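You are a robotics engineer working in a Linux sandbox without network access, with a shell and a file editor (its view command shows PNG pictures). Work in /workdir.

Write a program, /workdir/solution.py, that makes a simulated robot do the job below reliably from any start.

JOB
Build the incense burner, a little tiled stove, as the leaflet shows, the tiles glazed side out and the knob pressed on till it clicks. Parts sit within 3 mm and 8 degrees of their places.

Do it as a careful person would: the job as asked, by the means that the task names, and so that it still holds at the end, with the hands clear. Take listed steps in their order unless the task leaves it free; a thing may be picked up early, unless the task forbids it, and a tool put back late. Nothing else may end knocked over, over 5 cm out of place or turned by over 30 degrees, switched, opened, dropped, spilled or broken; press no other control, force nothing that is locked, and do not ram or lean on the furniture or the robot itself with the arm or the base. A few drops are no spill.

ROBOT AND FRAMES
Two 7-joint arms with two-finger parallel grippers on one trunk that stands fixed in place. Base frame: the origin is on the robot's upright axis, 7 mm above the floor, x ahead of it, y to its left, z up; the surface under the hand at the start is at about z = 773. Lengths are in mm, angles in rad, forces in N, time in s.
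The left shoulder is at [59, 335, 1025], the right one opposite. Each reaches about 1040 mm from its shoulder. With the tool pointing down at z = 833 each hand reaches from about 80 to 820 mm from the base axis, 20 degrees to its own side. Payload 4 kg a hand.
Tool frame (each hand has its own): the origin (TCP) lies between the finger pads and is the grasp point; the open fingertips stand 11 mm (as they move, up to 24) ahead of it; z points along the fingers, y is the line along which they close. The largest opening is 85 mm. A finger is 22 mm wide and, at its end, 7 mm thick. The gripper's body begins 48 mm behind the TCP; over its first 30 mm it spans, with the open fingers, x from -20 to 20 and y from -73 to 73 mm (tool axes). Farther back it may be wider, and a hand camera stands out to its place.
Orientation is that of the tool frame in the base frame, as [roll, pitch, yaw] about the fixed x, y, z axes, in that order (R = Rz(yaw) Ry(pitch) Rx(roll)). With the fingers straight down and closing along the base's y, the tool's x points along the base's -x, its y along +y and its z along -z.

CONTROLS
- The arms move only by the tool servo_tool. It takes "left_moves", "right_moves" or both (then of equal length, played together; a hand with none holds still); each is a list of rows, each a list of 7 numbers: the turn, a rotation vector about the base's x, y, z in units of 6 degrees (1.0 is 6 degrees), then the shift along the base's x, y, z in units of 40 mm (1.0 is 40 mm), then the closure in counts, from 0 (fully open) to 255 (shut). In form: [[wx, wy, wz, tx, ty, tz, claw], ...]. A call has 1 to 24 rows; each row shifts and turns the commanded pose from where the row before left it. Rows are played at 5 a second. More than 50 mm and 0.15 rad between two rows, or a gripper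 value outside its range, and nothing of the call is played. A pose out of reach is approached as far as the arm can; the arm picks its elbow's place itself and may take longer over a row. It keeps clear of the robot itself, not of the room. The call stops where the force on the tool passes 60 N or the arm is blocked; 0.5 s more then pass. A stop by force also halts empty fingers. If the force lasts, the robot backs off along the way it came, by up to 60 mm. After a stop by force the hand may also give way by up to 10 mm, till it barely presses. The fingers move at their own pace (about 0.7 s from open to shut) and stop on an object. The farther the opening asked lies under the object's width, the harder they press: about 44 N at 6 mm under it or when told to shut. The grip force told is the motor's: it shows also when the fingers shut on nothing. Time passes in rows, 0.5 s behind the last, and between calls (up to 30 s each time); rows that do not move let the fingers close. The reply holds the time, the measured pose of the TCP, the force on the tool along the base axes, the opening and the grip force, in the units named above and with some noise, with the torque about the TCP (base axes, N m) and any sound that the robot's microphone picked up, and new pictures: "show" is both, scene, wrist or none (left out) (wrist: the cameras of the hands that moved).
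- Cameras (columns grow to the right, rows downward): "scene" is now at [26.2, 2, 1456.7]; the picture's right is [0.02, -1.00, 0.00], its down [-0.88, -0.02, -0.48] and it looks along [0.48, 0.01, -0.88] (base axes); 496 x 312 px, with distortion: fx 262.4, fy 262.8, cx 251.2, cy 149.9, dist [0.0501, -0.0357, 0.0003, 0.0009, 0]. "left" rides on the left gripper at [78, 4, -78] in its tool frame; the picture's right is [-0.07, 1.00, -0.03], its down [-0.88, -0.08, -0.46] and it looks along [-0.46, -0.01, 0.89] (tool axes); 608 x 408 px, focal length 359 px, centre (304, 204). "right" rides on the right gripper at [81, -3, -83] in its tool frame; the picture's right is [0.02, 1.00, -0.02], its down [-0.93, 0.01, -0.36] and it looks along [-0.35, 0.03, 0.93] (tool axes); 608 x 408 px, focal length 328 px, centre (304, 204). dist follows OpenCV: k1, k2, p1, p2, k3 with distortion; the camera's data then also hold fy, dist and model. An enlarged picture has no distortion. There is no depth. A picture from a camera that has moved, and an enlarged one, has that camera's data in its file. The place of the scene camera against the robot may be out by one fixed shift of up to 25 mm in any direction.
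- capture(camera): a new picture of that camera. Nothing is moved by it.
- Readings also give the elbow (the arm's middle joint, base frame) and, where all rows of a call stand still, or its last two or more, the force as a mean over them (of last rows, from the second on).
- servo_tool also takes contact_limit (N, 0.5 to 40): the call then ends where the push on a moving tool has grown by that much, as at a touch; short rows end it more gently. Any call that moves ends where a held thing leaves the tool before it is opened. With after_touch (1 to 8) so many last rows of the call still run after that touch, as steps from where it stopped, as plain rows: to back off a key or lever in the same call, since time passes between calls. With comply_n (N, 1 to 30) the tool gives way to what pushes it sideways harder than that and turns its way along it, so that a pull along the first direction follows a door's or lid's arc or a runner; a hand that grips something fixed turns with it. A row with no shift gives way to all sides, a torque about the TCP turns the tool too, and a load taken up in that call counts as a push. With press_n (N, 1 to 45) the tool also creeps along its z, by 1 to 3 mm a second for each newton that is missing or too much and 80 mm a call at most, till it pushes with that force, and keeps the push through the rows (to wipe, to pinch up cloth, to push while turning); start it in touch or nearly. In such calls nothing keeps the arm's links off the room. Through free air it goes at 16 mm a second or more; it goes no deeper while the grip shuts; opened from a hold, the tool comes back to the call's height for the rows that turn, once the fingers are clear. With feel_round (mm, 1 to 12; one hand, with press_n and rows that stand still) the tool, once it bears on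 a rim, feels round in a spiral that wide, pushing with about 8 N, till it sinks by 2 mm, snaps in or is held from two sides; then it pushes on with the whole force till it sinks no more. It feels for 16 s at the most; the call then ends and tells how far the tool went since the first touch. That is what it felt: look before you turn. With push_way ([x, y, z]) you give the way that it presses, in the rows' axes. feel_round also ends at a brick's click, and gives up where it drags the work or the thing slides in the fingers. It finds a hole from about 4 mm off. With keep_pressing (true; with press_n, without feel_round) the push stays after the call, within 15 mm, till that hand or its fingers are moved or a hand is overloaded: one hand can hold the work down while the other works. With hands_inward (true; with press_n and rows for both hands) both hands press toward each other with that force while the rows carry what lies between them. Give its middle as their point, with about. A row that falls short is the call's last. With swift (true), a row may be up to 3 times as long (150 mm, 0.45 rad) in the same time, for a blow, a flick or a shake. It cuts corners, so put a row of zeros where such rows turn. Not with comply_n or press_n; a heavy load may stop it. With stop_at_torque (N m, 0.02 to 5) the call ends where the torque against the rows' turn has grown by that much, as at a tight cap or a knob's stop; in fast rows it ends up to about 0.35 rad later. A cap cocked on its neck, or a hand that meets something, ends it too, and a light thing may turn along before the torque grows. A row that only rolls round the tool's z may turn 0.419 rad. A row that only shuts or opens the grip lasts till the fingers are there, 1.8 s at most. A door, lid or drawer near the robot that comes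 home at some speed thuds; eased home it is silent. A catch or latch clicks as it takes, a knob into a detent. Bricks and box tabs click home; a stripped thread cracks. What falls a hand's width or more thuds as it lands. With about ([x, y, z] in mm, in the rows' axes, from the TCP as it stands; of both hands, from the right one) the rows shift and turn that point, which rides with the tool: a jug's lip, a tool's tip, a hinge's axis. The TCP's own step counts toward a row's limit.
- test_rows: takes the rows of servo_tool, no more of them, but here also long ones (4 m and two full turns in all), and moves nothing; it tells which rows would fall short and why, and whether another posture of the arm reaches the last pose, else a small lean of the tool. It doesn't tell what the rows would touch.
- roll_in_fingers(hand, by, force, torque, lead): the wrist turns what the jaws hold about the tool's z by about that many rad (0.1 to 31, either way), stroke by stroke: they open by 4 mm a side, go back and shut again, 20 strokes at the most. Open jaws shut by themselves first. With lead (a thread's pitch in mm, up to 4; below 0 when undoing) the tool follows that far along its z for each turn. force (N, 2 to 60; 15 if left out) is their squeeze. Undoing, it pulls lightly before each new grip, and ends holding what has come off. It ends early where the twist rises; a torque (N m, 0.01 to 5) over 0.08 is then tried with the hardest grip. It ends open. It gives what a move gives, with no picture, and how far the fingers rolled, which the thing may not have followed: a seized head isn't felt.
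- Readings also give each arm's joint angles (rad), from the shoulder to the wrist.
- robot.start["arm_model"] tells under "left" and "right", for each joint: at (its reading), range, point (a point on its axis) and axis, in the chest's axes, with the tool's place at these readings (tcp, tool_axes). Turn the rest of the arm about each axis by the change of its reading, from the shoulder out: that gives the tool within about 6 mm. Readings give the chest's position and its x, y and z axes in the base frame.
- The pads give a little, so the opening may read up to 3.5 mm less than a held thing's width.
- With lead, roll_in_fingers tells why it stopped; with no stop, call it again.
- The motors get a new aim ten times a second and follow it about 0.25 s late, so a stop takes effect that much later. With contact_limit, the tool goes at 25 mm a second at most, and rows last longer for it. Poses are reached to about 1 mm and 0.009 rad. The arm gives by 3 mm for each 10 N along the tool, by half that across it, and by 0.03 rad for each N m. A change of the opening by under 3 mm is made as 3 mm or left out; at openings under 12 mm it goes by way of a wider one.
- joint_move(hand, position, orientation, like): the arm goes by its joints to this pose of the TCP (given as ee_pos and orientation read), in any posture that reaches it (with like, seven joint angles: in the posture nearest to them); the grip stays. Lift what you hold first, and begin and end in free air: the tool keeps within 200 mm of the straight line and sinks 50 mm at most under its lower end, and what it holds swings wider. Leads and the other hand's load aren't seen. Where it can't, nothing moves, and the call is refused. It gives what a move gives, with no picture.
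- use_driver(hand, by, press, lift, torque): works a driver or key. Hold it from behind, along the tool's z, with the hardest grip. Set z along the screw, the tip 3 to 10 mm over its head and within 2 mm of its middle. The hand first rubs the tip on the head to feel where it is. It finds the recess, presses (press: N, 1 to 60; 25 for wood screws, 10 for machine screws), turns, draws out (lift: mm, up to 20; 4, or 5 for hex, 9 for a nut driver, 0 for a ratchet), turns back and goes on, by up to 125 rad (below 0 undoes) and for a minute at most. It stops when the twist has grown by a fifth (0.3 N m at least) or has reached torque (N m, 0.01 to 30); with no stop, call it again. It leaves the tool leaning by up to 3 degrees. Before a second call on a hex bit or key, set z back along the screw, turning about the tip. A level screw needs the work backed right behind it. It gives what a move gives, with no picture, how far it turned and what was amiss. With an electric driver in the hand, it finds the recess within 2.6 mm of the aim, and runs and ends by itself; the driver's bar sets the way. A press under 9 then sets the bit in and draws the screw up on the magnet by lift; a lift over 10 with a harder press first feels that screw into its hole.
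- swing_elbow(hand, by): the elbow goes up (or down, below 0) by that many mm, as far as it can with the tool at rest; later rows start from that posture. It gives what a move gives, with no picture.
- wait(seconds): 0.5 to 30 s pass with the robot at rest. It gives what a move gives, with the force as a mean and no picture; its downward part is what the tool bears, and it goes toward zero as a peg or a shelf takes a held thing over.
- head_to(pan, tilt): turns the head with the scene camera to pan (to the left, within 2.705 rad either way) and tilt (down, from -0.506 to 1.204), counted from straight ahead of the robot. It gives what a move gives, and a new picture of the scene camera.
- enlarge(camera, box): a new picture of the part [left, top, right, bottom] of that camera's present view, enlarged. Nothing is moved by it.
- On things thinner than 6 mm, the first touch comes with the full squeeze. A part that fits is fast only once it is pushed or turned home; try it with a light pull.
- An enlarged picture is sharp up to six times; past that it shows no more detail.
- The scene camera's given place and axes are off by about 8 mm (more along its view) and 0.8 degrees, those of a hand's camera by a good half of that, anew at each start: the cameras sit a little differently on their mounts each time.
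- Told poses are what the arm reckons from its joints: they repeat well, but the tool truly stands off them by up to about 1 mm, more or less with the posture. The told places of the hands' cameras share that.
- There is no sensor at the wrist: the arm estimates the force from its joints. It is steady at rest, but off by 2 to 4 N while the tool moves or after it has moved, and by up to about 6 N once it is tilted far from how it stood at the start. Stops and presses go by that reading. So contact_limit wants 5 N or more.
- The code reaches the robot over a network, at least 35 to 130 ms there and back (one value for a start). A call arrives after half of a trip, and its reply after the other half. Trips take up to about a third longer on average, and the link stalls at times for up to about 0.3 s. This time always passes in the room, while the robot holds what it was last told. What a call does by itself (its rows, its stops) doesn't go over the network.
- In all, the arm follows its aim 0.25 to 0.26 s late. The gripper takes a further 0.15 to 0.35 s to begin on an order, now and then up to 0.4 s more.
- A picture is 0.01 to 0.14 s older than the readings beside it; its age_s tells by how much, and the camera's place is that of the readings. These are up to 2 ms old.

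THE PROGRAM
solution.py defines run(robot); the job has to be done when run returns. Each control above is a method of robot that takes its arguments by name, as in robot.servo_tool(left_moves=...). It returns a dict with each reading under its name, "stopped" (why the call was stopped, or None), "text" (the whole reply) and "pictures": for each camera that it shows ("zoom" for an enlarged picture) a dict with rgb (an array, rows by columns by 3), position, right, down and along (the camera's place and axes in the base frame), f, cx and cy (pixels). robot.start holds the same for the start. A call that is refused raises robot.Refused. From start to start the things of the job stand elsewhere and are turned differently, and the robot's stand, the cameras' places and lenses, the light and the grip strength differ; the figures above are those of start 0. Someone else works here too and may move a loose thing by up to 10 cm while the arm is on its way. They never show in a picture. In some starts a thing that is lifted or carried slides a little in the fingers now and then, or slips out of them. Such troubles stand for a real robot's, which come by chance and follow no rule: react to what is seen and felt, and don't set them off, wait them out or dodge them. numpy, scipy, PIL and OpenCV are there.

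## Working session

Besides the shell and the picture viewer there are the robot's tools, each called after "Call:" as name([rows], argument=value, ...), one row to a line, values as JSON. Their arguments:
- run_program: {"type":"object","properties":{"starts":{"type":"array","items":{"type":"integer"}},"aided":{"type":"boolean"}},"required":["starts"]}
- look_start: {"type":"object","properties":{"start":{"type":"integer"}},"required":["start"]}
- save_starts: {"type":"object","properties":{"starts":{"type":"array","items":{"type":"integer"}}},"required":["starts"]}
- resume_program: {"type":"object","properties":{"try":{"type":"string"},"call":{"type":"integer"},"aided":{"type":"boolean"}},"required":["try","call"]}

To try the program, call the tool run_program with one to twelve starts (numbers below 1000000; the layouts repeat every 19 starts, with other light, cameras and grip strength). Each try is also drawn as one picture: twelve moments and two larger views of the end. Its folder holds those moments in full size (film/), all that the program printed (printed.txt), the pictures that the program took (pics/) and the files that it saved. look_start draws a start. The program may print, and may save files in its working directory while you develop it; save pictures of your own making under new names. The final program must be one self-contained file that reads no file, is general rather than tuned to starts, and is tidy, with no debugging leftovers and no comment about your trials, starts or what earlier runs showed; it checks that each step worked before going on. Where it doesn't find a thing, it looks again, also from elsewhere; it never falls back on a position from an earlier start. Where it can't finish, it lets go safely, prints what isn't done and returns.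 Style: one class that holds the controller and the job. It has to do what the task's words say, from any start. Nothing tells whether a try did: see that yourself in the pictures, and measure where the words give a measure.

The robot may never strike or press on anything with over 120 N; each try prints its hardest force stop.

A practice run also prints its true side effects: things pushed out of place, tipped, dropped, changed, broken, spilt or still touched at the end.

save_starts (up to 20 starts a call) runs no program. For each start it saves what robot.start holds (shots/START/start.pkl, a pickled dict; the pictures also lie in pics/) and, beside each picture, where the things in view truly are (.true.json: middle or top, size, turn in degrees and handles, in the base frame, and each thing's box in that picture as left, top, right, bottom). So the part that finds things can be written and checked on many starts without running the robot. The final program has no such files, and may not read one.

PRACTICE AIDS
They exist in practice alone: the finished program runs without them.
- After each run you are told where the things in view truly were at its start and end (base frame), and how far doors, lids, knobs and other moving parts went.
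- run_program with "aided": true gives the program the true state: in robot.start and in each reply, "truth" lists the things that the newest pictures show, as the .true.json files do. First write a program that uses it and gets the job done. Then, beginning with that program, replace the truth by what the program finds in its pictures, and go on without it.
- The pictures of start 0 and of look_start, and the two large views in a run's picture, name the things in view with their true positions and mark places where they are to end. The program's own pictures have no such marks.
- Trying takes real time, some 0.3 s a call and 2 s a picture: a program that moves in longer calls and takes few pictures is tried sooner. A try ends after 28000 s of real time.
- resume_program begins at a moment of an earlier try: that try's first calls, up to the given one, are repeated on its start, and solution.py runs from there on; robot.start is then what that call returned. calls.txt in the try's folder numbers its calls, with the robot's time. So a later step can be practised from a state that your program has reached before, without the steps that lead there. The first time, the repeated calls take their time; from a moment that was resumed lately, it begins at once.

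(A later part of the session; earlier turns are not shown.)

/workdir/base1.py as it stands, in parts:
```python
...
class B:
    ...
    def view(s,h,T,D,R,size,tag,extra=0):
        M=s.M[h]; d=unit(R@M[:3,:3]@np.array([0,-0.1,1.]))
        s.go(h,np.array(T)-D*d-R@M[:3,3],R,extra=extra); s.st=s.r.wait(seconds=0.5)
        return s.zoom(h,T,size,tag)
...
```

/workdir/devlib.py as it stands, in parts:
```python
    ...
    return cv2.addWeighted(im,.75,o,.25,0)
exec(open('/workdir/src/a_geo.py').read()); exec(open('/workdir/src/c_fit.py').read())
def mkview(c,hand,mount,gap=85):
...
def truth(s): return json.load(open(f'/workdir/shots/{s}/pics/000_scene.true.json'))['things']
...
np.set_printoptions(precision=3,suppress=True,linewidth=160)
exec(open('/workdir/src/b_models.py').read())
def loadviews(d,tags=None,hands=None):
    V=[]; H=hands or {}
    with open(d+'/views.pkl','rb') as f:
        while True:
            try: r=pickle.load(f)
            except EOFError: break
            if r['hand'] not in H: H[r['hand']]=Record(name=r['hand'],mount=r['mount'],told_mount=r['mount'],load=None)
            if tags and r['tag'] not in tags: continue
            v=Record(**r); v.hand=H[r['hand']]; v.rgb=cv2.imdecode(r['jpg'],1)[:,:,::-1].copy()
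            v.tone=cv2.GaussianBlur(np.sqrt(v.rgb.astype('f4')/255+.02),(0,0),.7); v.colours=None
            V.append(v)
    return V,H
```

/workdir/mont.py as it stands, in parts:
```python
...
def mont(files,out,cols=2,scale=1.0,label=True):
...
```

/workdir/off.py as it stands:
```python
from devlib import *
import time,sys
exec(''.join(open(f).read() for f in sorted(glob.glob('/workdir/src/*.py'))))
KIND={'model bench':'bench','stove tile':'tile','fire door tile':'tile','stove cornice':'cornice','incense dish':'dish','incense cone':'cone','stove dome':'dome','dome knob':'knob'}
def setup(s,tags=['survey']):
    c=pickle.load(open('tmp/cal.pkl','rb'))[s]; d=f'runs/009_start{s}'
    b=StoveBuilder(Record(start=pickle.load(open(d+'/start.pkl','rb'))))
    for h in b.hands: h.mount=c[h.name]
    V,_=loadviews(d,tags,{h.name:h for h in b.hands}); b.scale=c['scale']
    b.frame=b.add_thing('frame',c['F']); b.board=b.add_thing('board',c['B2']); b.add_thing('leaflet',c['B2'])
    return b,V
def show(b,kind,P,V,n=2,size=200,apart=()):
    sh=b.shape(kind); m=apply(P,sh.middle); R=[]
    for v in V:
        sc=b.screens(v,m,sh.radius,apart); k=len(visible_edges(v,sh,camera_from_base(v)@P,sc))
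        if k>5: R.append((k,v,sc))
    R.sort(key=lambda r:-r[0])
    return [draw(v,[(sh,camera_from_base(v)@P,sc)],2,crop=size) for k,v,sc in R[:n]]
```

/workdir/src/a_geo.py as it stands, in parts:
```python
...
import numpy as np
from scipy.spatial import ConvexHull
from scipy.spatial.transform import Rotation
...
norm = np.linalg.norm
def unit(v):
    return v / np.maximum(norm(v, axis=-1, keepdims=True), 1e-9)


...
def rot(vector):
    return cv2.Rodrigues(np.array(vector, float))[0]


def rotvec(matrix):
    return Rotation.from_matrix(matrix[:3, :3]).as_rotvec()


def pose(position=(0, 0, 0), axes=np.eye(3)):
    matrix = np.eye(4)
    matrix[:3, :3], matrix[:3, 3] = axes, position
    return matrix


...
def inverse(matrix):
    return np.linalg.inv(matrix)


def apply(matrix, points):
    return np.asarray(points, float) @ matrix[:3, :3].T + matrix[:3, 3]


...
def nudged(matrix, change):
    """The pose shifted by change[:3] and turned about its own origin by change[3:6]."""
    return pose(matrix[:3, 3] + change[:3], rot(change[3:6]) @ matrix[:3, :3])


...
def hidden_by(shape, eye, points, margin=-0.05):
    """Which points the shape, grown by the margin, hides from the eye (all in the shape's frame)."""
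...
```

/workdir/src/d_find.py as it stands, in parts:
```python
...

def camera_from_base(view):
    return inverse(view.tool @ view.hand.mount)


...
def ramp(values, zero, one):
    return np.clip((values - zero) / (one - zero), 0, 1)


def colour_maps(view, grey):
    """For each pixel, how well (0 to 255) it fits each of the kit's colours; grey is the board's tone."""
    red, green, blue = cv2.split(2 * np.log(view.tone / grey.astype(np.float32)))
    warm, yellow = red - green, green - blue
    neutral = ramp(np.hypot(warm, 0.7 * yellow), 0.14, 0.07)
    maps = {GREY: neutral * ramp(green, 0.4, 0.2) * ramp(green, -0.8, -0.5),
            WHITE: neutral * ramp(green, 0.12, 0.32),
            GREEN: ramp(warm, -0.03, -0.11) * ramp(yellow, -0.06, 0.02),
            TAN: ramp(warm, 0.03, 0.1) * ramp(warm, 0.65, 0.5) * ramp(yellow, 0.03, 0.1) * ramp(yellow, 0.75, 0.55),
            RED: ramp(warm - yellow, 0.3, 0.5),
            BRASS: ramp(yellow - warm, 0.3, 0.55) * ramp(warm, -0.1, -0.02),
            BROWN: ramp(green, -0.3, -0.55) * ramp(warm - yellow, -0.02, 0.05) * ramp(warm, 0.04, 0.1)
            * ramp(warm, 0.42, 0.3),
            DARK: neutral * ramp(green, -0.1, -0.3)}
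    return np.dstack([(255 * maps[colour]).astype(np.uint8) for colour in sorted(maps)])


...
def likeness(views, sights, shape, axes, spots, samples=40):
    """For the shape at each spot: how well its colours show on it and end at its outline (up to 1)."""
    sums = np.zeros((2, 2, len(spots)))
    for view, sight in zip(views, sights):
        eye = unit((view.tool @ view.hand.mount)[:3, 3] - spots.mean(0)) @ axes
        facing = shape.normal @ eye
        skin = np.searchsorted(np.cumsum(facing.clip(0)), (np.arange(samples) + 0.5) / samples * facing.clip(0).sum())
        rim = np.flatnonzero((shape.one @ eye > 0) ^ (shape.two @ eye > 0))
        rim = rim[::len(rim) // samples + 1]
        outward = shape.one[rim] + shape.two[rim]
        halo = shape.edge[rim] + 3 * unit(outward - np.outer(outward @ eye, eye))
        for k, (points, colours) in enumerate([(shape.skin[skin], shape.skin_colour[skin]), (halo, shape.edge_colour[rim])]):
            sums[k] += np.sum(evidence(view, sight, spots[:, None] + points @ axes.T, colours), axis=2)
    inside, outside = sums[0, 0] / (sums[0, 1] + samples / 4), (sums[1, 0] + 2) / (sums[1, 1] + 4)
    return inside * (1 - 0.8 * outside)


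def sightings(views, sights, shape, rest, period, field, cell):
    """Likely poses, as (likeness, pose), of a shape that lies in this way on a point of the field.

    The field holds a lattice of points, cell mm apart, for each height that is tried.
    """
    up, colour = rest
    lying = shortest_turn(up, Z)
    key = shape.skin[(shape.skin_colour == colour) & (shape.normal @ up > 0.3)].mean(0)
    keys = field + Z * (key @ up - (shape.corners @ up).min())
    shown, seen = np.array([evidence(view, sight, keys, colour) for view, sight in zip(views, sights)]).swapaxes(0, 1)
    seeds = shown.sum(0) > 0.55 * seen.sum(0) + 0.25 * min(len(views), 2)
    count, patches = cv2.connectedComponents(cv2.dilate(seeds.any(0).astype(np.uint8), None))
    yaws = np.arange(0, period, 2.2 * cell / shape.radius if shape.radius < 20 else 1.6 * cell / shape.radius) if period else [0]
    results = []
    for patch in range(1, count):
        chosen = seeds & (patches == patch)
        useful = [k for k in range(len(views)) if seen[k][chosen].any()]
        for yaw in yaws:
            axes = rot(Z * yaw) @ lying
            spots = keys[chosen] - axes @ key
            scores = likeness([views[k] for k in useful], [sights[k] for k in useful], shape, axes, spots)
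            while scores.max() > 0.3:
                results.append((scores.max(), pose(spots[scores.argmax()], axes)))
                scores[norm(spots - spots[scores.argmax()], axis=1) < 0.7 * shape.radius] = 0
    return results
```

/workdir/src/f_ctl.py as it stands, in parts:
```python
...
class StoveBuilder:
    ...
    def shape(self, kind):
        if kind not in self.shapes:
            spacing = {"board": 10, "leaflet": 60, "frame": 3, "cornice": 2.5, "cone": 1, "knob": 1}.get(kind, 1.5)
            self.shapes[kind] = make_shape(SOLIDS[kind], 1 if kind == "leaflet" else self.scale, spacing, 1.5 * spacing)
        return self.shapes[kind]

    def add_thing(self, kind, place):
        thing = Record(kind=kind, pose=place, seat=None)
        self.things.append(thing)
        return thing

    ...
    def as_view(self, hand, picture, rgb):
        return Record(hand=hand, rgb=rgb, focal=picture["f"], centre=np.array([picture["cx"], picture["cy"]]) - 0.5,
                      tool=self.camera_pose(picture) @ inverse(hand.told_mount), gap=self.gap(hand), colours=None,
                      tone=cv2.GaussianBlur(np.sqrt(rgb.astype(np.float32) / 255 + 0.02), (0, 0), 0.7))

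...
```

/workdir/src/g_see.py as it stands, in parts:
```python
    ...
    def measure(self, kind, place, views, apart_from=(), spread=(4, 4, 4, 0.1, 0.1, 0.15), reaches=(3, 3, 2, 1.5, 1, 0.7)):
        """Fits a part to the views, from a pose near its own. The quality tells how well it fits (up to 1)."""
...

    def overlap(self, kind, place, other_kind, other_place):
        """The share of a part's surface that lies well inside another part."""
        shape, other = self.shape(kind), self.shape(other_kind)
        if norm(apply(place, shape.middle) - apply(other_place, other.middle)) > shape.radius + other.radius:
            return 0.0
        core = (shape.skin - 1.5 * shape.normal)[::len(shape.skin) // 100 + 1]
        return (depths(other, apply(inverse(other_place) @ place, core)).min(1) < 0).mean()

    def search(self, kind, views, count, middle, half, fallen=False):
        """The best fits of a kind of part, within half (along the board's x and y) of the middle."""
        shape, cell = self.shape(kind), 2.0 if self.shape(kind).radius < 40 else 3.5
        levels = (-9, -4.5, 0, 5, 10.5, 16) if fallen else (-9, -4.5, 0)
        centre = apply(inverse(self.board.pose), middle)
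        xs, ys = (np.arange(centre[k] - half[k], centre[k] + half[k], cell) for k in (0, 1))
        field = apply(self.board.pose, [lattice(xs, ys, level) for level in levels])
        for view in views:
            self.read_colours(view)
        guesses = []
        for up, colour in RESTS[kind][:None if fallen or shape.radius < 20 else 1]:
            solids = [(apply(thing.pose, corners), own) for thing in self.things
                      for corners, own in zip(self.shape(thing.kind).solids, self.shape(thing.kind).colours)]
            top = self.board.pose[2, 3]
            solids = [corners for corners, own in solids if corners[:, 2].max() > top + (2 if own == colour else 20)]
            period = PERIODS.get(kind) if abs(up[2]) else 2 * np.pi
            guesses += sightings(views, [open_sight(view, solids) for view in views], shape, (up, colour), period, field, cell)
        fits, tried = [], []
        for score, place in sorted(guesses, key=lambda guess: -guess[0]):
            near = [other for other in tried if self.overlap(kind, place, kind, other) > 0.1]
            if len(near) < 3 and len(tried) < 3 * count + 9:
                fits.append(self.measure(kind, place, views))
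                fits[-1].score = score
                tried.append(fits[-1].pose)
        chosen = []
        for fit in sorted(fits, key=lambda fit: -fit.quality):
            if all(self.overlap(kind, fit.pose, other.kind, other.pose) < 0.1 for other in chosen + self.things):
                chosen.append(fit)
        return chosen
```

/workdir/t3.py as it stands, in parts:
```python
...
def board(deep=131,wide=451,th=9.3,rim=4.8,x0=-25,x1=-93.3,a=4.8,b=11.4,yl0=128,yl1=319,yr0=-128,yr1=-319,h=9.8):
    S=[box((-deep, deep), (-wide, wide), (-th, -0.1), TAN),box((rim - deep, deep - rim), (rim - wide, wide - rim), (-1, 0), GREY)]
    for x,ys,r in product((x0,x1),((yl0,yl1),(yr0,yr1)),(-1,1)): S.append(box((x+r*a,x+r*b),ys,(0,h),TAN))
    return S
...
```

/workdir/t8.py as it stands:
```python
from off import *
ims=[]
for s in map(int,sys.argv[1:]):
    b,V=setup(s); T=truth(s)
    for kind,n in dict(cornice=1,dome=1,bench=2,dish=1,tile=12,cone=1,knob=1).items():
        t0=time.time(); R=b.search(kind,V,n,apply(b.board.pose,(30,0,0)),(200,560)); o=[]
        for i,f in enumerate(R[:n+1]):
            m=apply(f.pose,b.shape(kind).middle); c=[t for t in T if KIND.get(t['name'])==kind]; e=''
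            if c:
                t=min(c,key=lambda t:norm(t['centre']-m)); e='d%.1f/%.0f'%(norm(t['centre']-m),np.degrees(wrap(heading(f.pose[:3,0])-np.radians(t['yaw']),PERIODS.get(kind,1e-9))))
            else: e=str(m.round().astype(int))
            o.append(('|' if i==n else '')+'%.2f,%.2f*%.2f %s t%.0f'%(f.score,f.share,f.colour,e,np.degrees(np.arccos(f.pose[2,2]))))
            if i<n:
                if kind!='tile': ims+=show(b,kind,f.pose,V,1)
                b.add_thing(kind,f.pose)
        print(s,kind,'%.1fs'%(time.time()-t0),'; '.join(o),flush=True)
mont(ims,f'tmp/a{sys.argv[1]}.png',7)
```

View /workdir/tmp/a.png

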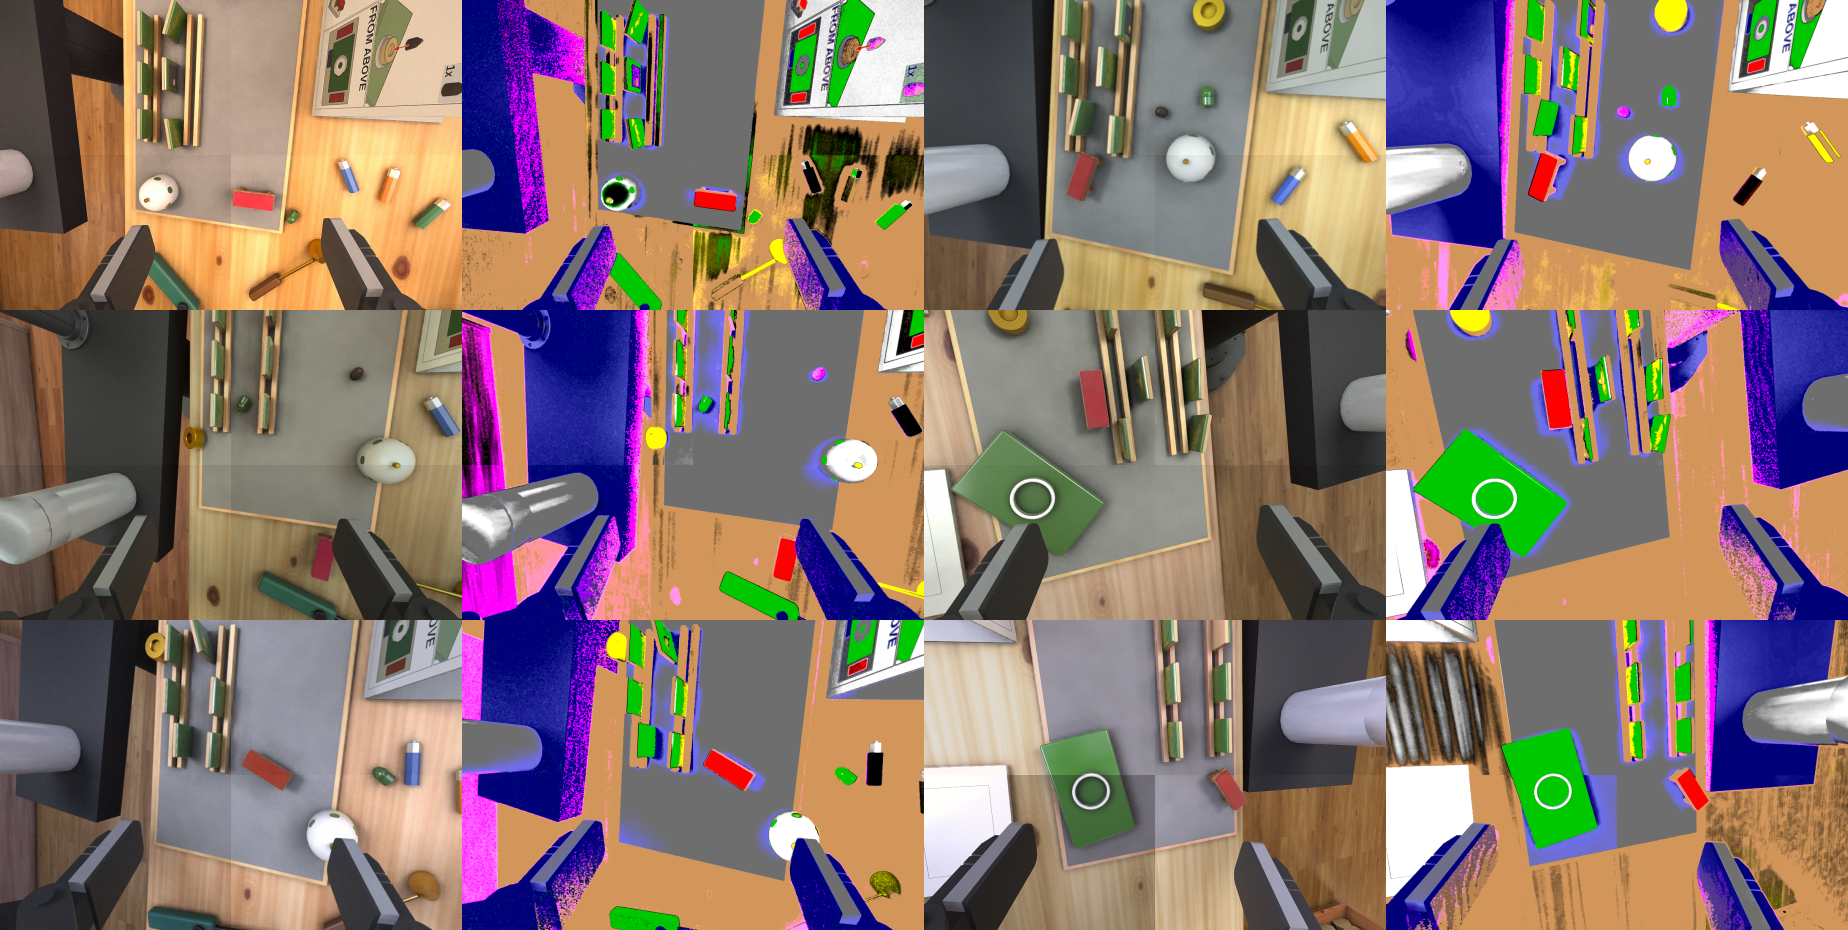

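```bash
cd /workdir && python3 - <<'EOF'
s=open('/workdir/src/d_find.py').read()
s=s.replace('''def camera_from_base(view):''','''def toned(rgb, seams=False):
    """The picture with its noise evened out, and with its four quarters matched where they meet."""
    tone = np.sqrt(rgb.astype(np.float32) / 255 + 0.02)
    if seams:
        row, column = len(tone) // 2, tone.shape[1] // 2
        for half in (tone[:row], tone[row:]):
            half[:, column:] *= np.median(half[:, column - 1] / half[:, column], axis=0)
        tone[row:] *= np.median(tone[row - 1] / tone[row], axis=0)
    return cv2.GaussianBlur(tone, (0, 0), 0.7)


def camera_from_base(view):''')
s=s.replace('''    red, green, blue = cv2.split(2 * np.log(view.tone / grey.astype(np.float32)))
''','''    levels = 2 * np.log(view.tone / grey.astype(np.float32))
    burnt = ramp(view.rgb.astype(np.float32), 232, 248)
    red, green, blue = cv2.split(levels + burnt * (levels.max(2, keepdims=True) - levels))
''')
s=s.replace('''        rim = rim[::len(rim) // samples + 1]
        outward = shape.one[rim] + shape.two[rim]
        halo = shape.edge[rim] + 3 * unit(outward - np.outer(outward @ eye, eye))
''','''        rim = rim[::len(rim) // (2 * samples) + 1]
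        outward = shape.one[rim] + shape.two[rim]
        halo = shape.edge[rim] + 3 * unit(outward - np.outer(outward @ eye, eye))
        beside = ~hidden_by(shape, 1e4 * eye, halo - 200 * eye)
        rim, halo = rim[beside], halo[beside]
''')
s=s.replace("    yaws = np.arange(0, period, 2.2 * cell / shape.radius if shape.radius < 20 else 1.6 * cell / shape.radius) if period else [0]\n","    yaws = np.arange(0, period, 1.8 * cell / shape.radius) if period else [0]\n")
open('/workdir/src/d_find.py','w').write(s)
s=open('/workdir/src/f_ctl.py').read()
s=s.replace("tone=cv2.GaussianBlur(np.sqrt(rgb.astype(np.float32) / 255 + 0.02), (0, 0), 0.7))","tone=toned(rgb, rgb.shape != picture[\"rgb\"].shape))")
open('/workdir/src/f_ctl.py','w').write(s)
s=open('/workdir/src/g_see.py').read()
i=s.index("        fits, tried = [], []"); j=s.index("        chosen = []")
s=s[:i]+'''        fits = []
        for score, place in sorted(guesses, key=lambda guess: -guess[0]):
            near = [fit for fit in fits if self.overlap(kind, place, kind, fit.pose) > 0.1]
            alike = [fit for fit in near if fit.pose[2, :3] @ place[2, :3] > 0.7]
            if len(alike) < 4 and all(fit.quality < 0.55 for fit in near) and len(fits) < 5 * count + 20:
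                fits.append(self.measure(kind, place, views))
                fits[-1].score = score
'''+s[j:]
open('/workdir/src/g_see.py','w').write(s)
s=open('devlib.py').read()
s=s.replace("exec(open('/workdir/src/b_models.py').read())","exec(open('/workdir/src/b_models.py').read()); exec(open('/workdir/src/d_find.py').read())")
s=s.replace("v.tone=cv2.GaussianBlur(np.sqrt(v.rgb.astype('f4')/255+.02),(0,0),.7); v.colours=None","v.tone=toned(v.rgb,len(v.rgb)>500); v.colours=None")
open('devlib.py','w').write(s)
EOF
export OMP_NUM_THREADS=1 OPENBLAS_NUM_THREADS=1; python3 t8.py 0 1 2 3 > tmp/o1 & python3 t8.py 4 5 6 7 8 > tmp/o2; wait; cat tmp/o1 tmp/o2 | sed -E 's/(tile [0-9.]+s) ([^;]*;){9}/\1 ../'
```

```text
0 cornice 3.1s 0.81,0.81*0.95 d1.6/-0 t1
0 dome 0.4s 0.58,0.71*0.71 [ 556 -191  810] t0; |0.37,0.22*0.91 [749 309 809] t6
0 bench 1.3s 0.70,0.76*0.94 d1.2/-0 t2; 0.68,0.68*0.96 d1.3/-0 t0
0 dish 1.1s 0.84,0.85*0.95 [583 162 791] t1; |0.64,0.34*0.80 [ 699 -484  799] t92
0 tile 4.1s .. 0.55,0.70*0.77 d1.6/1 t1; 0.60,0.74*0.71 d0.4/0 t1; 0.47,0.67*0.60 d0.8/2 t3; |0.37,0.19*0.74 d263.5/-94 t3
0 cone 1.3s 0.75,0.82*0.90 [ 488 -148  793] t1; |0.46,0.41*0.64 [685 392 776] t95
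0 knob 0.5s 0.88,0.77*0.98 [ 528 -414  790] t88
1 cornice 2.8s 0.83,0.81*0.97 d1.7/0 t1
1 dome 0.6s 0.64,0.84*0.75 [ 637 -376  821] t1; |0.42,0.14*0.87 [702 509 815] t5
1 bench 1.2s 0.63,0.67*0.96 d1.2/-0 t1; 0.68,0.64*0.95 d1.8/0 t2; |0.32,0.17*0.44 d22.7/71 t3
1 dish 0.6s 0.31,0.16*0.28 [ 796 -402  805] t94
1 tile 4.0s .. 0.42,0.75*0.73 d1.4/-0 t1; 0.47,0.75*0.71 d1.3/0 t0; 0.45,0.37*0.79 d8.7/-1 t2; |0.34,0.13*0.39 d24.7/75 t8
1 cone 0.9s 0.80,0.76*0.93 [ 569 -126  806] t1; |0.32,0.15*0.34 [394 -61 789] t88
1 knob 0.5s 0.86,0.70*0.94 [ 502 -133  801] t89
2 cornice 3.7s 0.83,0.79*0.95 d0.2/1 t0; |0.37,0.15*0.28 d838.3/-23 t5
2 dome 0.3s 0.58,0.82*0.66 [ 584 -353  808] t0; |0.49,0.15*0.94 [597 366 809] t2
2 bench 1.5s 0.70,0.67*0.91 d1.8/0 t1; 0.71,0.64*0.90 d1.6/-0 t2
2 dish 0.7s 0.73,0.74*0.77 [ 303 -145  788] t1
2 tile 5.4s .. 0.48,0.75*0.75 d0.6/0 t1; 0.39,0.72*0.61 d1.1/-1 t1; 0.57,0.33*0.81 d278.2/99 t6; |0.44,0.35*0.66 d255.3/86 t6
2 cone 1.6s 0.76,0.95*0.88 [317  16 791] t0; |0.39,0.37*0.47 [ 615 -466  780] t87
2 knob 1.2s 0.74,0.75*0.82 [ 623 -273  778] t89; |0.43,0.48*0.81 [ 351 -555  785] t88
3 cornice 3.5s 0.84,0.71*0.96 d1.7/1 t1; |0.36,0.14*0.31 d885.8/3 t4
3 dome 0.5s 0.61,0.85*0.71 [ 524 -278  818] t0; |0.46,0.21*0.92 [557 518 810] t4
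3 bench 1.3s 0.67,0.75*0.93 d2.5/-0 t2; 0.63,0.64*0.94 d3.3/1 t3
3 dish 1.0s 0.73,0.77*0.84 [ 445 -184  798] t1; |0.64,0.30*0.84 [ 647 -393  793] t93
3 tile 5.2s .. 0.53,0.70*0.73 d1.7/0 t1; 0.44,0.71*0.67 d2.0/1 t1; 0.50,0.56*0.80 d2.9/7 t0; |0.52,0.38*0.58 d21.6/176 t2
3 cone 2.5s 0.77,0.98*0.88 [ 344 -192  802] t0; |0.47,0.30*0.82 [212 141 788] t84
3 knob 1.8s 0.87,0.73*0.97 [ 483 -335  798] t91; |0.54,0.32*0.99 [ 404 -421  795] t92
4 cornice 3.5s 0.84,0.73*0.97 d1.1/-0 t0; |0.42,0.13*0.41 d825.9/11 t6
4 dome 0.6s 0.67,0.81*0.83 [404  75 821] t0; |0.38,0.17*0.97 [646 600 812] t12
4 bench 1.6s 0.56,0.61*0.93 d1.2/-0 t1; 0.69,0.61*0.92 d2.5/-0 t3; |0.32,0.14*0.45 d32.5/53 t6
4 dish 1.0s 0.77,0.59*0.89 [ 538 -132  801] t2; |0.41,0.23*0.54 [ 729 -299  810] t90
4 tile 5.3s .. 0.46,0.67*0.66 d1.7/0 t0; 0.45,0.57*0.64 d6.3/-1 t4; 0.61,0.41*0.90 d267.2/75 t9; |0.42,0.38*0.91 d281.4/73 t2
4 cone 1.9s 0.68,0.80*0.80 [ 438 -248  805] t1; |0.50,0.38*0.88 [314  57 790] t79
4 knob 1.0s 0.85,0.75*0.96 [499  15 801] t87; |0.46,0.31*0.96 [ 540 -401  793] t88
5 cornice 3.7s 0.83,0.88*0.97 d1.5/-0 t0; |0.41,0.15*0.43 d939.3/-15 t6
5 dome 0.6s 0.69,0.91*0.80 [ 418 -344  812] t0; |0.44,0.13*0.91 [735 342 812] t6
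5 bench 1.7s 0.56,0.81*0.95 d1.3/0 t11; 0.73,0.65*0.96 d1.0/0 t0
5 dish 1.1s 0.72,0.73*0.81 [397  42 792] t2; |0.71,0.44*0.83 [ 664 -428  787] t10
5 tile 5.4s .. 0.44,0.79*0.68 d0.9/-0 t1; 0.53,0.88*0.61 d1.2/-0 t0; 0.38,0.59*0.68 d2.3/4 t7; |0.61,0.42*0.90 d232.9/33 t7
5 cone 1.1s 0.72,0.92*0.86 [472 -43 795] t1; |0.54,0.42*0.93 [361 -40 790] t90
5 knob 1.7s 0.66,0.63*0.79 [ 624 -377  784] t88; |0.46,0.39*0.93 [ 382 -477  790] t8
6 cornice 3.5s 0.83,0.79*0.96 d1.7/1 t1
6 dome 0.4s 0.65,0.84*0.76 [ 422 -291  809] t0; |0.52,0.13*0.95 [616 336 799] t6
6 bench 1.4s 0.69,0.80*0.96 d2.1/-1 t2; 0.65,0.68*0.95 d0.6/0 t2
6 dish 0.8s 0.85,0.76*0.97 d1.1/-0 t2; |0.31,0.21*0.39 d207.8/0 t74
6 tile 4.5s .. 0.51,0.57*0.75 d2.2/-2 t5; 0.48,0.47*0.75 d2.1/0 t6; 0.35,0.21*0.37 d24.1/-122 t7; |0.39,0.18*0.42 d22.7/141 t4
6 cone 2.0s 0.70,0.86*0.84 d0.5/-0 t0; |0.51,0.24*0.72 d186.5/0 t88
6 knob 0.7s 0.90,0.68*0.98 [ 439 -217  788] t88
7 cornice 3.3s 0.81,0.91*0.94 d1.0/0 t0
7 dome 0.5s 0.60,0.82*0.70 [ 625 -212  813] t0; |0.45,0.16*0.90 [664 493 809] t8
7 bench 1.2s 0.67,0.81*0.92 d1.3/0 t5; 0.57,0.74*0.95 d0.7/-0 t0
7 dish 0.6s 0.85,0.89*0.95 [ 489 -305  784] t1; |0.45,0.29*0.74 [ 495 -295  804] t85
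7 tile 4.3s .. 0.45,0.74*0.66 d0.8/-0 t0; 0.50,0.42*0.71 d284.7/110 t3; 0.40,0.36*0.57 d7.6/5 t10; |0.31,0.25*0.50 d288.5/122 t7
7 cone 2.1s 0.72,0.88*0.88 [ 484 -221  797] t1; |0.45,0.31*0.73 [ 346 -297  777] t88
7 knob 0.6s 0.84,0.81*0.90 [ 381 -216  793] t89
8 cornice 3.1s 0.82,0.79*0.96 d0.4/0 t1; |0.40,0.14*0.36 d747.8/-40 t3
8 dome 0.4s 0.47,0.68*0.56 [ 509 -182  822] t1; |0.32,0.13*0.95 [544 578 820] t6
8 bench 1.6s 0.74,0.68*0.96 d1.0/0 t2; 0.43,0.63*0.94 d0.2/-1 t3; |0.33,0.19*0.59 d22.9/37 t0
8 dish 1.2s 0.74,0.47*0.96 d1.2/-0 t102; |0.67,0.41*0.79 d400.4/0 t76
8 tile 4.5s .. 0.44,0.67*0.68 d0.4/0 t1; 0.52,0.49*0.76 d5.4/-0 t2; 0.53,0.43*0.86 d255.0/77 t8; |0.53,0.29*0.79 d272.3/74 t2
8 cone 2.6s 0.71,0.82*0.84 d1.9/0 t2; |0.46,0.41*0.68 d289.1/-0 t69
8 knob 1.4s 0.83,0.62*0.91 [ 328 -130  801] t91; |0.59,0.43*0.91 [ 490 -408  800] t2
```

```bash
cd /workdir && cat > t10.py <<'EOF'
from off import *
ims=[]
for s in map(int,sys.argv[1:]):
    b,V=setup(s); T=[t for t in truth(s) if 'tile' in t['name']]
    for t in truth(s):
        if KIND.get(t['name']) in('cornice','bench'): b.add_thing(KIND[t['name']],pose([*t['centre'][:2],t['foot_top_z'][0]],rot(Z*np.radians(t['yaw']))))
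    t0=time.time(); R=b.search('tile',V,12,apply(b.board.pose,(-20,0,0)),(150,430)); print(s,np.array([f.quality for f in R[8:14]]),round(time.time()-t0))
    for t in T:
        P=pose([*t['centre'][:2],t['foot_top_z'][0]],rot(Z*np.radians(t['yaw'])))
        f=min(R,key=lambda f:norm((f.pose-P)[:3,3])); d=apply(inverse(P)@f.pose,(0,0,20))-(0,0,20); r=np.degrees(rotvec(inverse(P)@f.pose))
        if norm(d)>2.6 or norm(r)>5:
            g=b.measure('tile',P,V); print('  ',t['name'],t['centre'],t['yaw'],d.round(1),r.round(),'q %.2f true %.2f*%.2f'%(f.quality,g.share,g.colour)); ims+=(show(b,'tile',f.pose,V,4)+[np.zeros((9,9,3),'u1')]*4)[:4]
if ims: mont(ims,f'tmp/a{sys.argv[1]}.png',8)
EOF
export OMP_NUM_THREADS=1 OPENBLAS_NUM_THREADS=1; python3 t10.py 0 1 2 3 4 > tmp/o1 & python3 t10.py 5 6 7 8 > tmp/o2; wait; cat tmp/o1 tmp/o2; python3 -c "
import cv2,numpy as np
cv2.imwrite('tmp/a.png',np.vstack([cv2.imread('tmp/a0.png'),cv2.imread('tmp/a5.png')]))"
```

```text
0 [0.553 0.537 0.527 0.404 0.112 0.093] 5
1 [0.55  0.546 0.531 0.291 0.05 ] 5
   stove tile [439.0, 214.0, 814.0] -85.0 [ 8.7 -0.8  0.5] [-1. -1. -1.] q 0.29 true 0.66*0.90
2 [0.561 0.561 0.444 0.178 0.171 0.139] 5
   stove tile [309.0, 233.0, 800.0] 95.0 [-15.2  -4.4   0. ] [  -2.   10. -169.] q 0.18 true 0.81*0.79
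3 [0.564 0.511 0.476 0.447 0.219 0.073] 6
   stove tile [274.0, 229.0, 811.0] -86.0 [-0.7  1.6 -1.9] [0. 0. 7.] q 0.45 true 0.72*0.84
4 [0.458 0.443 0.368 0.063 0.059 0.04 ] 5
   stove tile [395.0, -112.0, 812.0] 95.0 [35.3 19.4  1.9] [ -0.  -1. -16.] q 0.46 true 0.72*0.78
   stove tile [454.0, 7.0, 812.0] 94.0 [6.2 0.6 0. ] [-1.  4. -1.] q 0.37 true 0.79*0.79
5 [0.57  0.54  0.532 0.398 0.038] 4
   stove tile [444.0, 190.0, 804.0] 85.0 [-1.9  0.7 -0.8] [-0.  7.  4.] q 0.40 true 0.81*0.69
6 [0.456 0.429 0.353 0.08  0.078 0.034] 5
   stove tile [382.0, 325.0, 801.0] 85.0 [ 0.8  1.4 -1.5] [ 0. -5. -2.] q 0.43 true 0.83*0.83
   stove tile [331.0, -264.0, 801.0] 85.0 [-1.6  0.8  1.3] [0. 6. 0.] q 0.35 true 0.78*0.77
7 [0.495 0.485 0.203 0.134 0.121] 5
   stove tile [391.0, 372.0, 805.0] 92.0 [  3.  -40.2   0.9] [-0.  0. 10.] q 0.63 true 0.73*0.71
   stove tile [468.0, 7.0, 805.0] 91.0 [-7.5  0.4 -0.7] [ 1. 10.  4.] q 0.20 true 0.78*0.65
8 [0.473 0.452 0.372 0.046 0.04  0.039] 5
   stove tile [287.0, -15.0, 814.0] 94.0 [21.7 -4.3  1.4] [   2.   -3. -101.] q 0.04 true 0.69*0.62
   stove tile [362.0, -138.0, 814.0] 94.0 [-5.4 -0.2 -1.3] [-0. -1. -0.] q 0.37 true 0.75*0.85
```

View /workdir/tmp/a.png

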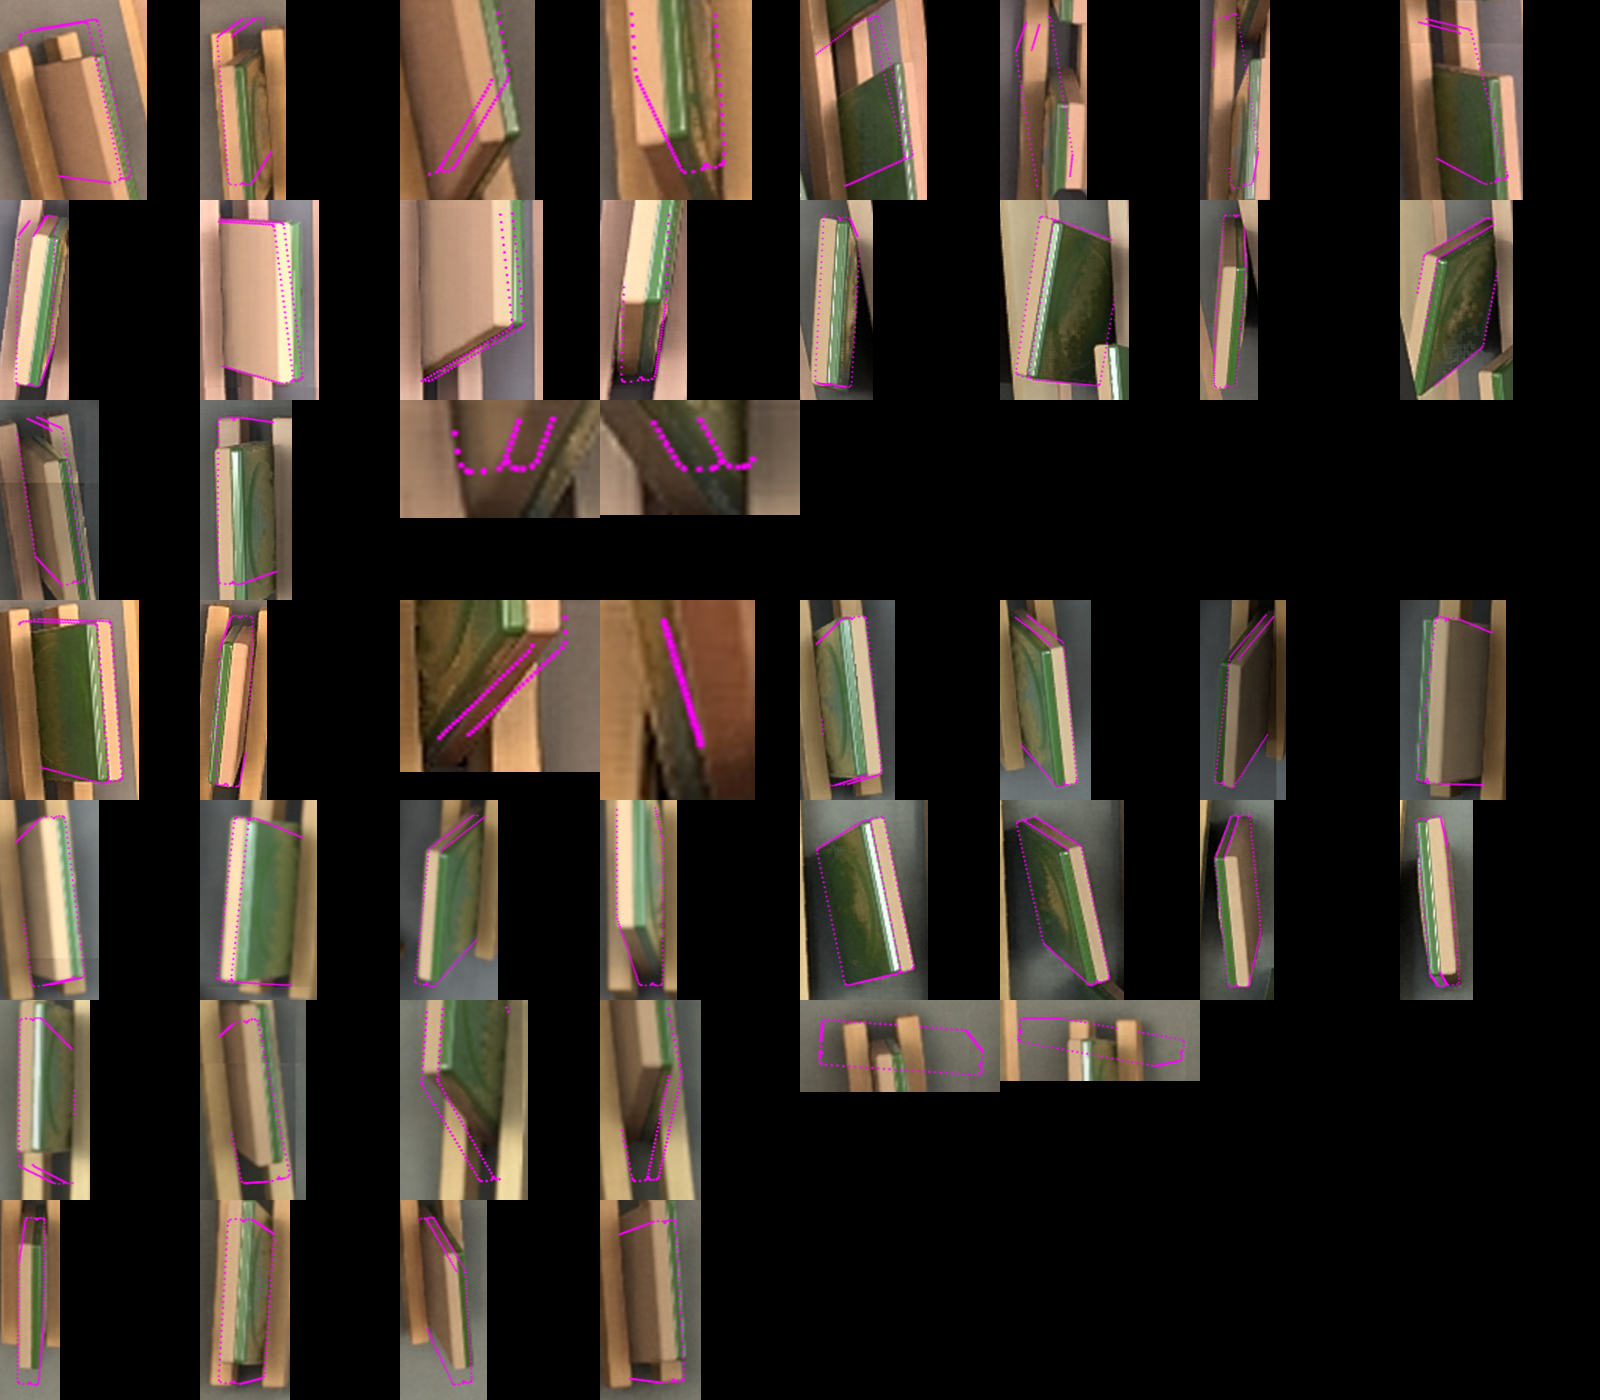

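```bash
cd /workdir && python3 - <<'EOF'
s=open('/workdir/src/d_find.py').read()
s=s.replace('''    seeds = shown.sum(0) > 0.55 * seen.sum(0) + 0.25 * min(len(views), 2)
''','''    seeds = (maximum_filter(shown, (1, 1, 3, 3)) * seen).sum(0) > 0.55 * seen.sum(0) + 0.2 * min(len(views), 2)
''')
open('/workdir/src/d_find.py','w').write(s)
s=open('/workdir/src/a_geo.py').read()
s=s.replace("from scipy.spatial import ConvexHull","from scipy.ndimage import maximum_filter\nfrom scipy.optimize import least_squares\nfrom scipy.spatial import ConvexHull")
open('/workdir/src/a_geo.py','w').write(s)
s=open('/workdir/src/g_see.py').read()
s=s.replace('''    def overlap(''','''    def improve(self, fit, views, apart_from=(), enough=0.68):
        """Fits again from shifted and tipped poses for as long as that helps."""
        shape = self.shape(fit.kind)
        changes = np.diag([3.5] * 3 + [min(0.4, 8 / shape.radius)] * 3)
        for _ in range(4):
            if fit.quality > enough:
                break
            starts = [fit.pose @ nudged(pose(shape.middle), change) @ pose(-shape.middle)
                      for change in np.vstack([changes, -changes, np.zeros(6)])]
            best = max((self.measure(fit.kind, start, views, apart_from) for start in starts), key=lambda f: f.quality)
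            gain, fit = best.quality - fit.quality, best
            if gain < 0.03:
                break
        return fit

    def overlap(''')
s=s.replace("                chosen.append(fit)\n        return chosen","""                chosen.append(self.improve(fit, views, enough=0.55) if len(chosen) < count + 2 else fit)
                chosen[-1].score=fit.score
        return sorted(chosen, key=lambda fit: -fit.quality)""")
open('/workdir/src/g_see.py','w').write(s)
s=open('t8.py').read()
s=s.replace("R=b.search(kind,V,n,apply(b.board.pose,(30,0,0)),(200,560))","R=b.search(kind,V,n,*((apply(b.board.pose,(30,0,0)),(200,560)) if kind!='tile' else (b.board.pose[:3,3],(170,450))))")
open('t8.py','w').write(s)
EOF
export OMP_NUM_THREADS=1 OPENBLAS_NUM_THREADS=1; python3 t8.py 0 1 2 3 > tmp/o1 & python3 t8.py 4 5 6 7 8 > tmp/o2; wait; cat tmp/o1 tmp/o2 | sed -E 's/(tile [0-9.]+s) ([^;]*;){10}/\1 ../' | grep -E "tile|dish|knob|cone"; python3 -c "
import cv2,numpy as np
from off import *
b,V=setup(1)
cv2.imwrite('tmp/a.png',np.vstack([cv2.imread('tmp/a4.png'),np.hstack([cv2.resize(V[k].rgb[:,:,::-1],(700,470)) for k in (2,4)])]))"
```

```text
0 dish 2.7s 0.84,0.85*0.95 [583 162 791] t1; |0.37,0.36*0.77 [ 700 -483  791] t123
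0 tile 9.5s .. 0.43,0.76*0.62 d0.7/-0 t2; 0.51,0.65*0.67 d2.2/-1 t3; |0.35,0.28*0.51 d22.0/94 t17
0 cone 3.1s 0.76,0.82*0.90 [ 488 -148  793] t1; |0.50,0.46*0.65 [685 394 776] t100
0 knob 0.6s 0.88,0.77*0.98 [ 528 -414  790] t88
1 dish 2.2s 0.43,0.56*0.59 [ 829 -403  799] t77; |0.32,0.72*0.34 [ 689 -286  800] t2
1 tile 11.3s .. 0.36,0.45*0.78 d5.7/13 t8; 0.41,0.42*0.80 d16.5/6 t17; |0.40,0.48*0.33 d26.6/-94 t4
1 cone 2.1s 0.80,0.76*0.93 [ 569 -126  806] t1; |0.35,0.43*0.35 [674 475 790] t93
1 knob 0.6s 0.86,0.70*0.94 [ 502 -133  801] t89
2 dish 1.0s 0.74,0.74*0.77 [ 303 -145  788] t1
2 tile 10.4s .. 0.46,0.62*0.71 d2.4/-4 t6; 0.48,0.57*0.69 d2.2/2 t2; |0.38,0.46*0.52 d19.1/179 t8
2 cone 4.3s 0.76,0.95*0.88 [317  16 791] t0; |0.42,0.57*0.45 [ 610 -475  775] t101
2 knob 2.1s 0.74,0.75*0.82 [ 623 -273  778] t89; |0.53,0.42*0.94 [ 449 -538  783] t16
3 dish 2.4s 0.73,0.77*0.84 [ 445 -184  798] t1; |0.65,0.38*0.88 [ 648 -387  796] t80
3 tile 9.7s .. 0.47,0.81*0.69 d1.1/1 t1; 0.49,0.73*0.68 d1.9/1 t1; |0.52,0.52*0.65 d23.0/180 t7
3 cone 5.0s 0.75,0.98*0.88 [ 344 -192  802] t0; |0.47,0.38*0.76 [214 141 784] t57
3 knob 2.5s 0.87,0.73*0.97 [ 483 -335  798] t91; |0.54,0.32*0.99 [ 405 -421  795] t92
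4 dish 2.3s 0.78,0.62*0.89 [ 538 -132  800] t1; |0.42,0.50*0.76 [ 741 -297  810] t76
4 tile 9.3s .. 0.44,0.72*0.66 d2.0/1 t0; 0.46,0.67*0.66 d1.7/0 t1; |0.53,0.35*0.73 d18.0/11 t14
4 cone 3.7s 0.68,0.80*0.80 [ 438 -248  805] t1; |0.51,0.45*0.87 [314  58 788] t105
4 knob 1.9s 0.85,0.75*0.96 [499  15 801] t87; |0.52,0.38*0.96 [ 464 -404  798] t2
5 dish 2.9s 0.72,0.73*0.81 [397  42 792] t2; |0.71,0.50*0.85 [ 667 -429  779] t16
5 tile 7.7s .. 0.53,0.88*0.61 d1.2/-0 t0; 0.43,0.40*0.57 d200.1/-11 t4
5 cone 2.1s 0.76,0.91*0.85 [472 -43 795] t1; |0.52,0.48*0.87 [363 -41 796] t89
5 knob 2.5s 0.46,0.43*0.93 [ 382 -477  789] t11; |0.54,0.35*0.96 [ 396 -469  784] t89
6 dish 2.3s 0.85,0.76*0.97 d1.1/-0 t2; |0.62,0.45*0.82 d375.1/0 t95
6 tile 8.7s .. 0.63,0.71*0.68 d0.8/0 t1; 0.46,0.66*0.71 d1.7/-0 t2; |0.35,0.28*0.44 d59.4/157 t2
6 cone 5.5s 0.69,0.86*0.84 d0.5/-0 t0; |0.49,0.34*0.67 d284.6/0 t93
6 knob 0.7s 0.90,0.68*0.98 [ 439 -217  788] t88
7 dish 1.0s 0.85,0.89*0.95 [ 489 -305  784] t1; |0.45,0.28*0.83 [ 495 -299  801] t87
7 tile 8.1s .. 0.41,0.78*0.65 d0.6/1 t1; 0.50,0.68*0.74 d0.6/1 t1; |0.33,0.23*0.44 d15.9/-115 t9
7 cone 5.9s 0.72,0.88*0.88 [ 484 -221  797] t1; |0.45,0.61*0.54 [ 631 -385  792] t91
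7 knob 1.4s 0.84,0.81*0.90 [ 381 -216  793] t89; |0.55,0.41*0.93 [ 485 -405  785] t91
8 dish 2.9s 0.74,0.47*0.97 d1.4/0 t102; |0.69,0.49*0.82 d407.7/-0 t82
8 tile 9.1s .. 0.43,0.67*0.68 d0.4/0 t1; 0.43,0.66*0.55 d0.4/3 t3; |0.40,0.25*0.63 d85.2/83 t11
8 cone 8.3s 0.71,0.82*0.84 d1.9/0 t2; |0.52,0.45*0.78 d641.5/0 t86
8 knob 2.7s 0.83,0.62*0.91 [ 328 -130  801] t91; |0.59,0.45*0.92 [ 490 -408  800] t3
```

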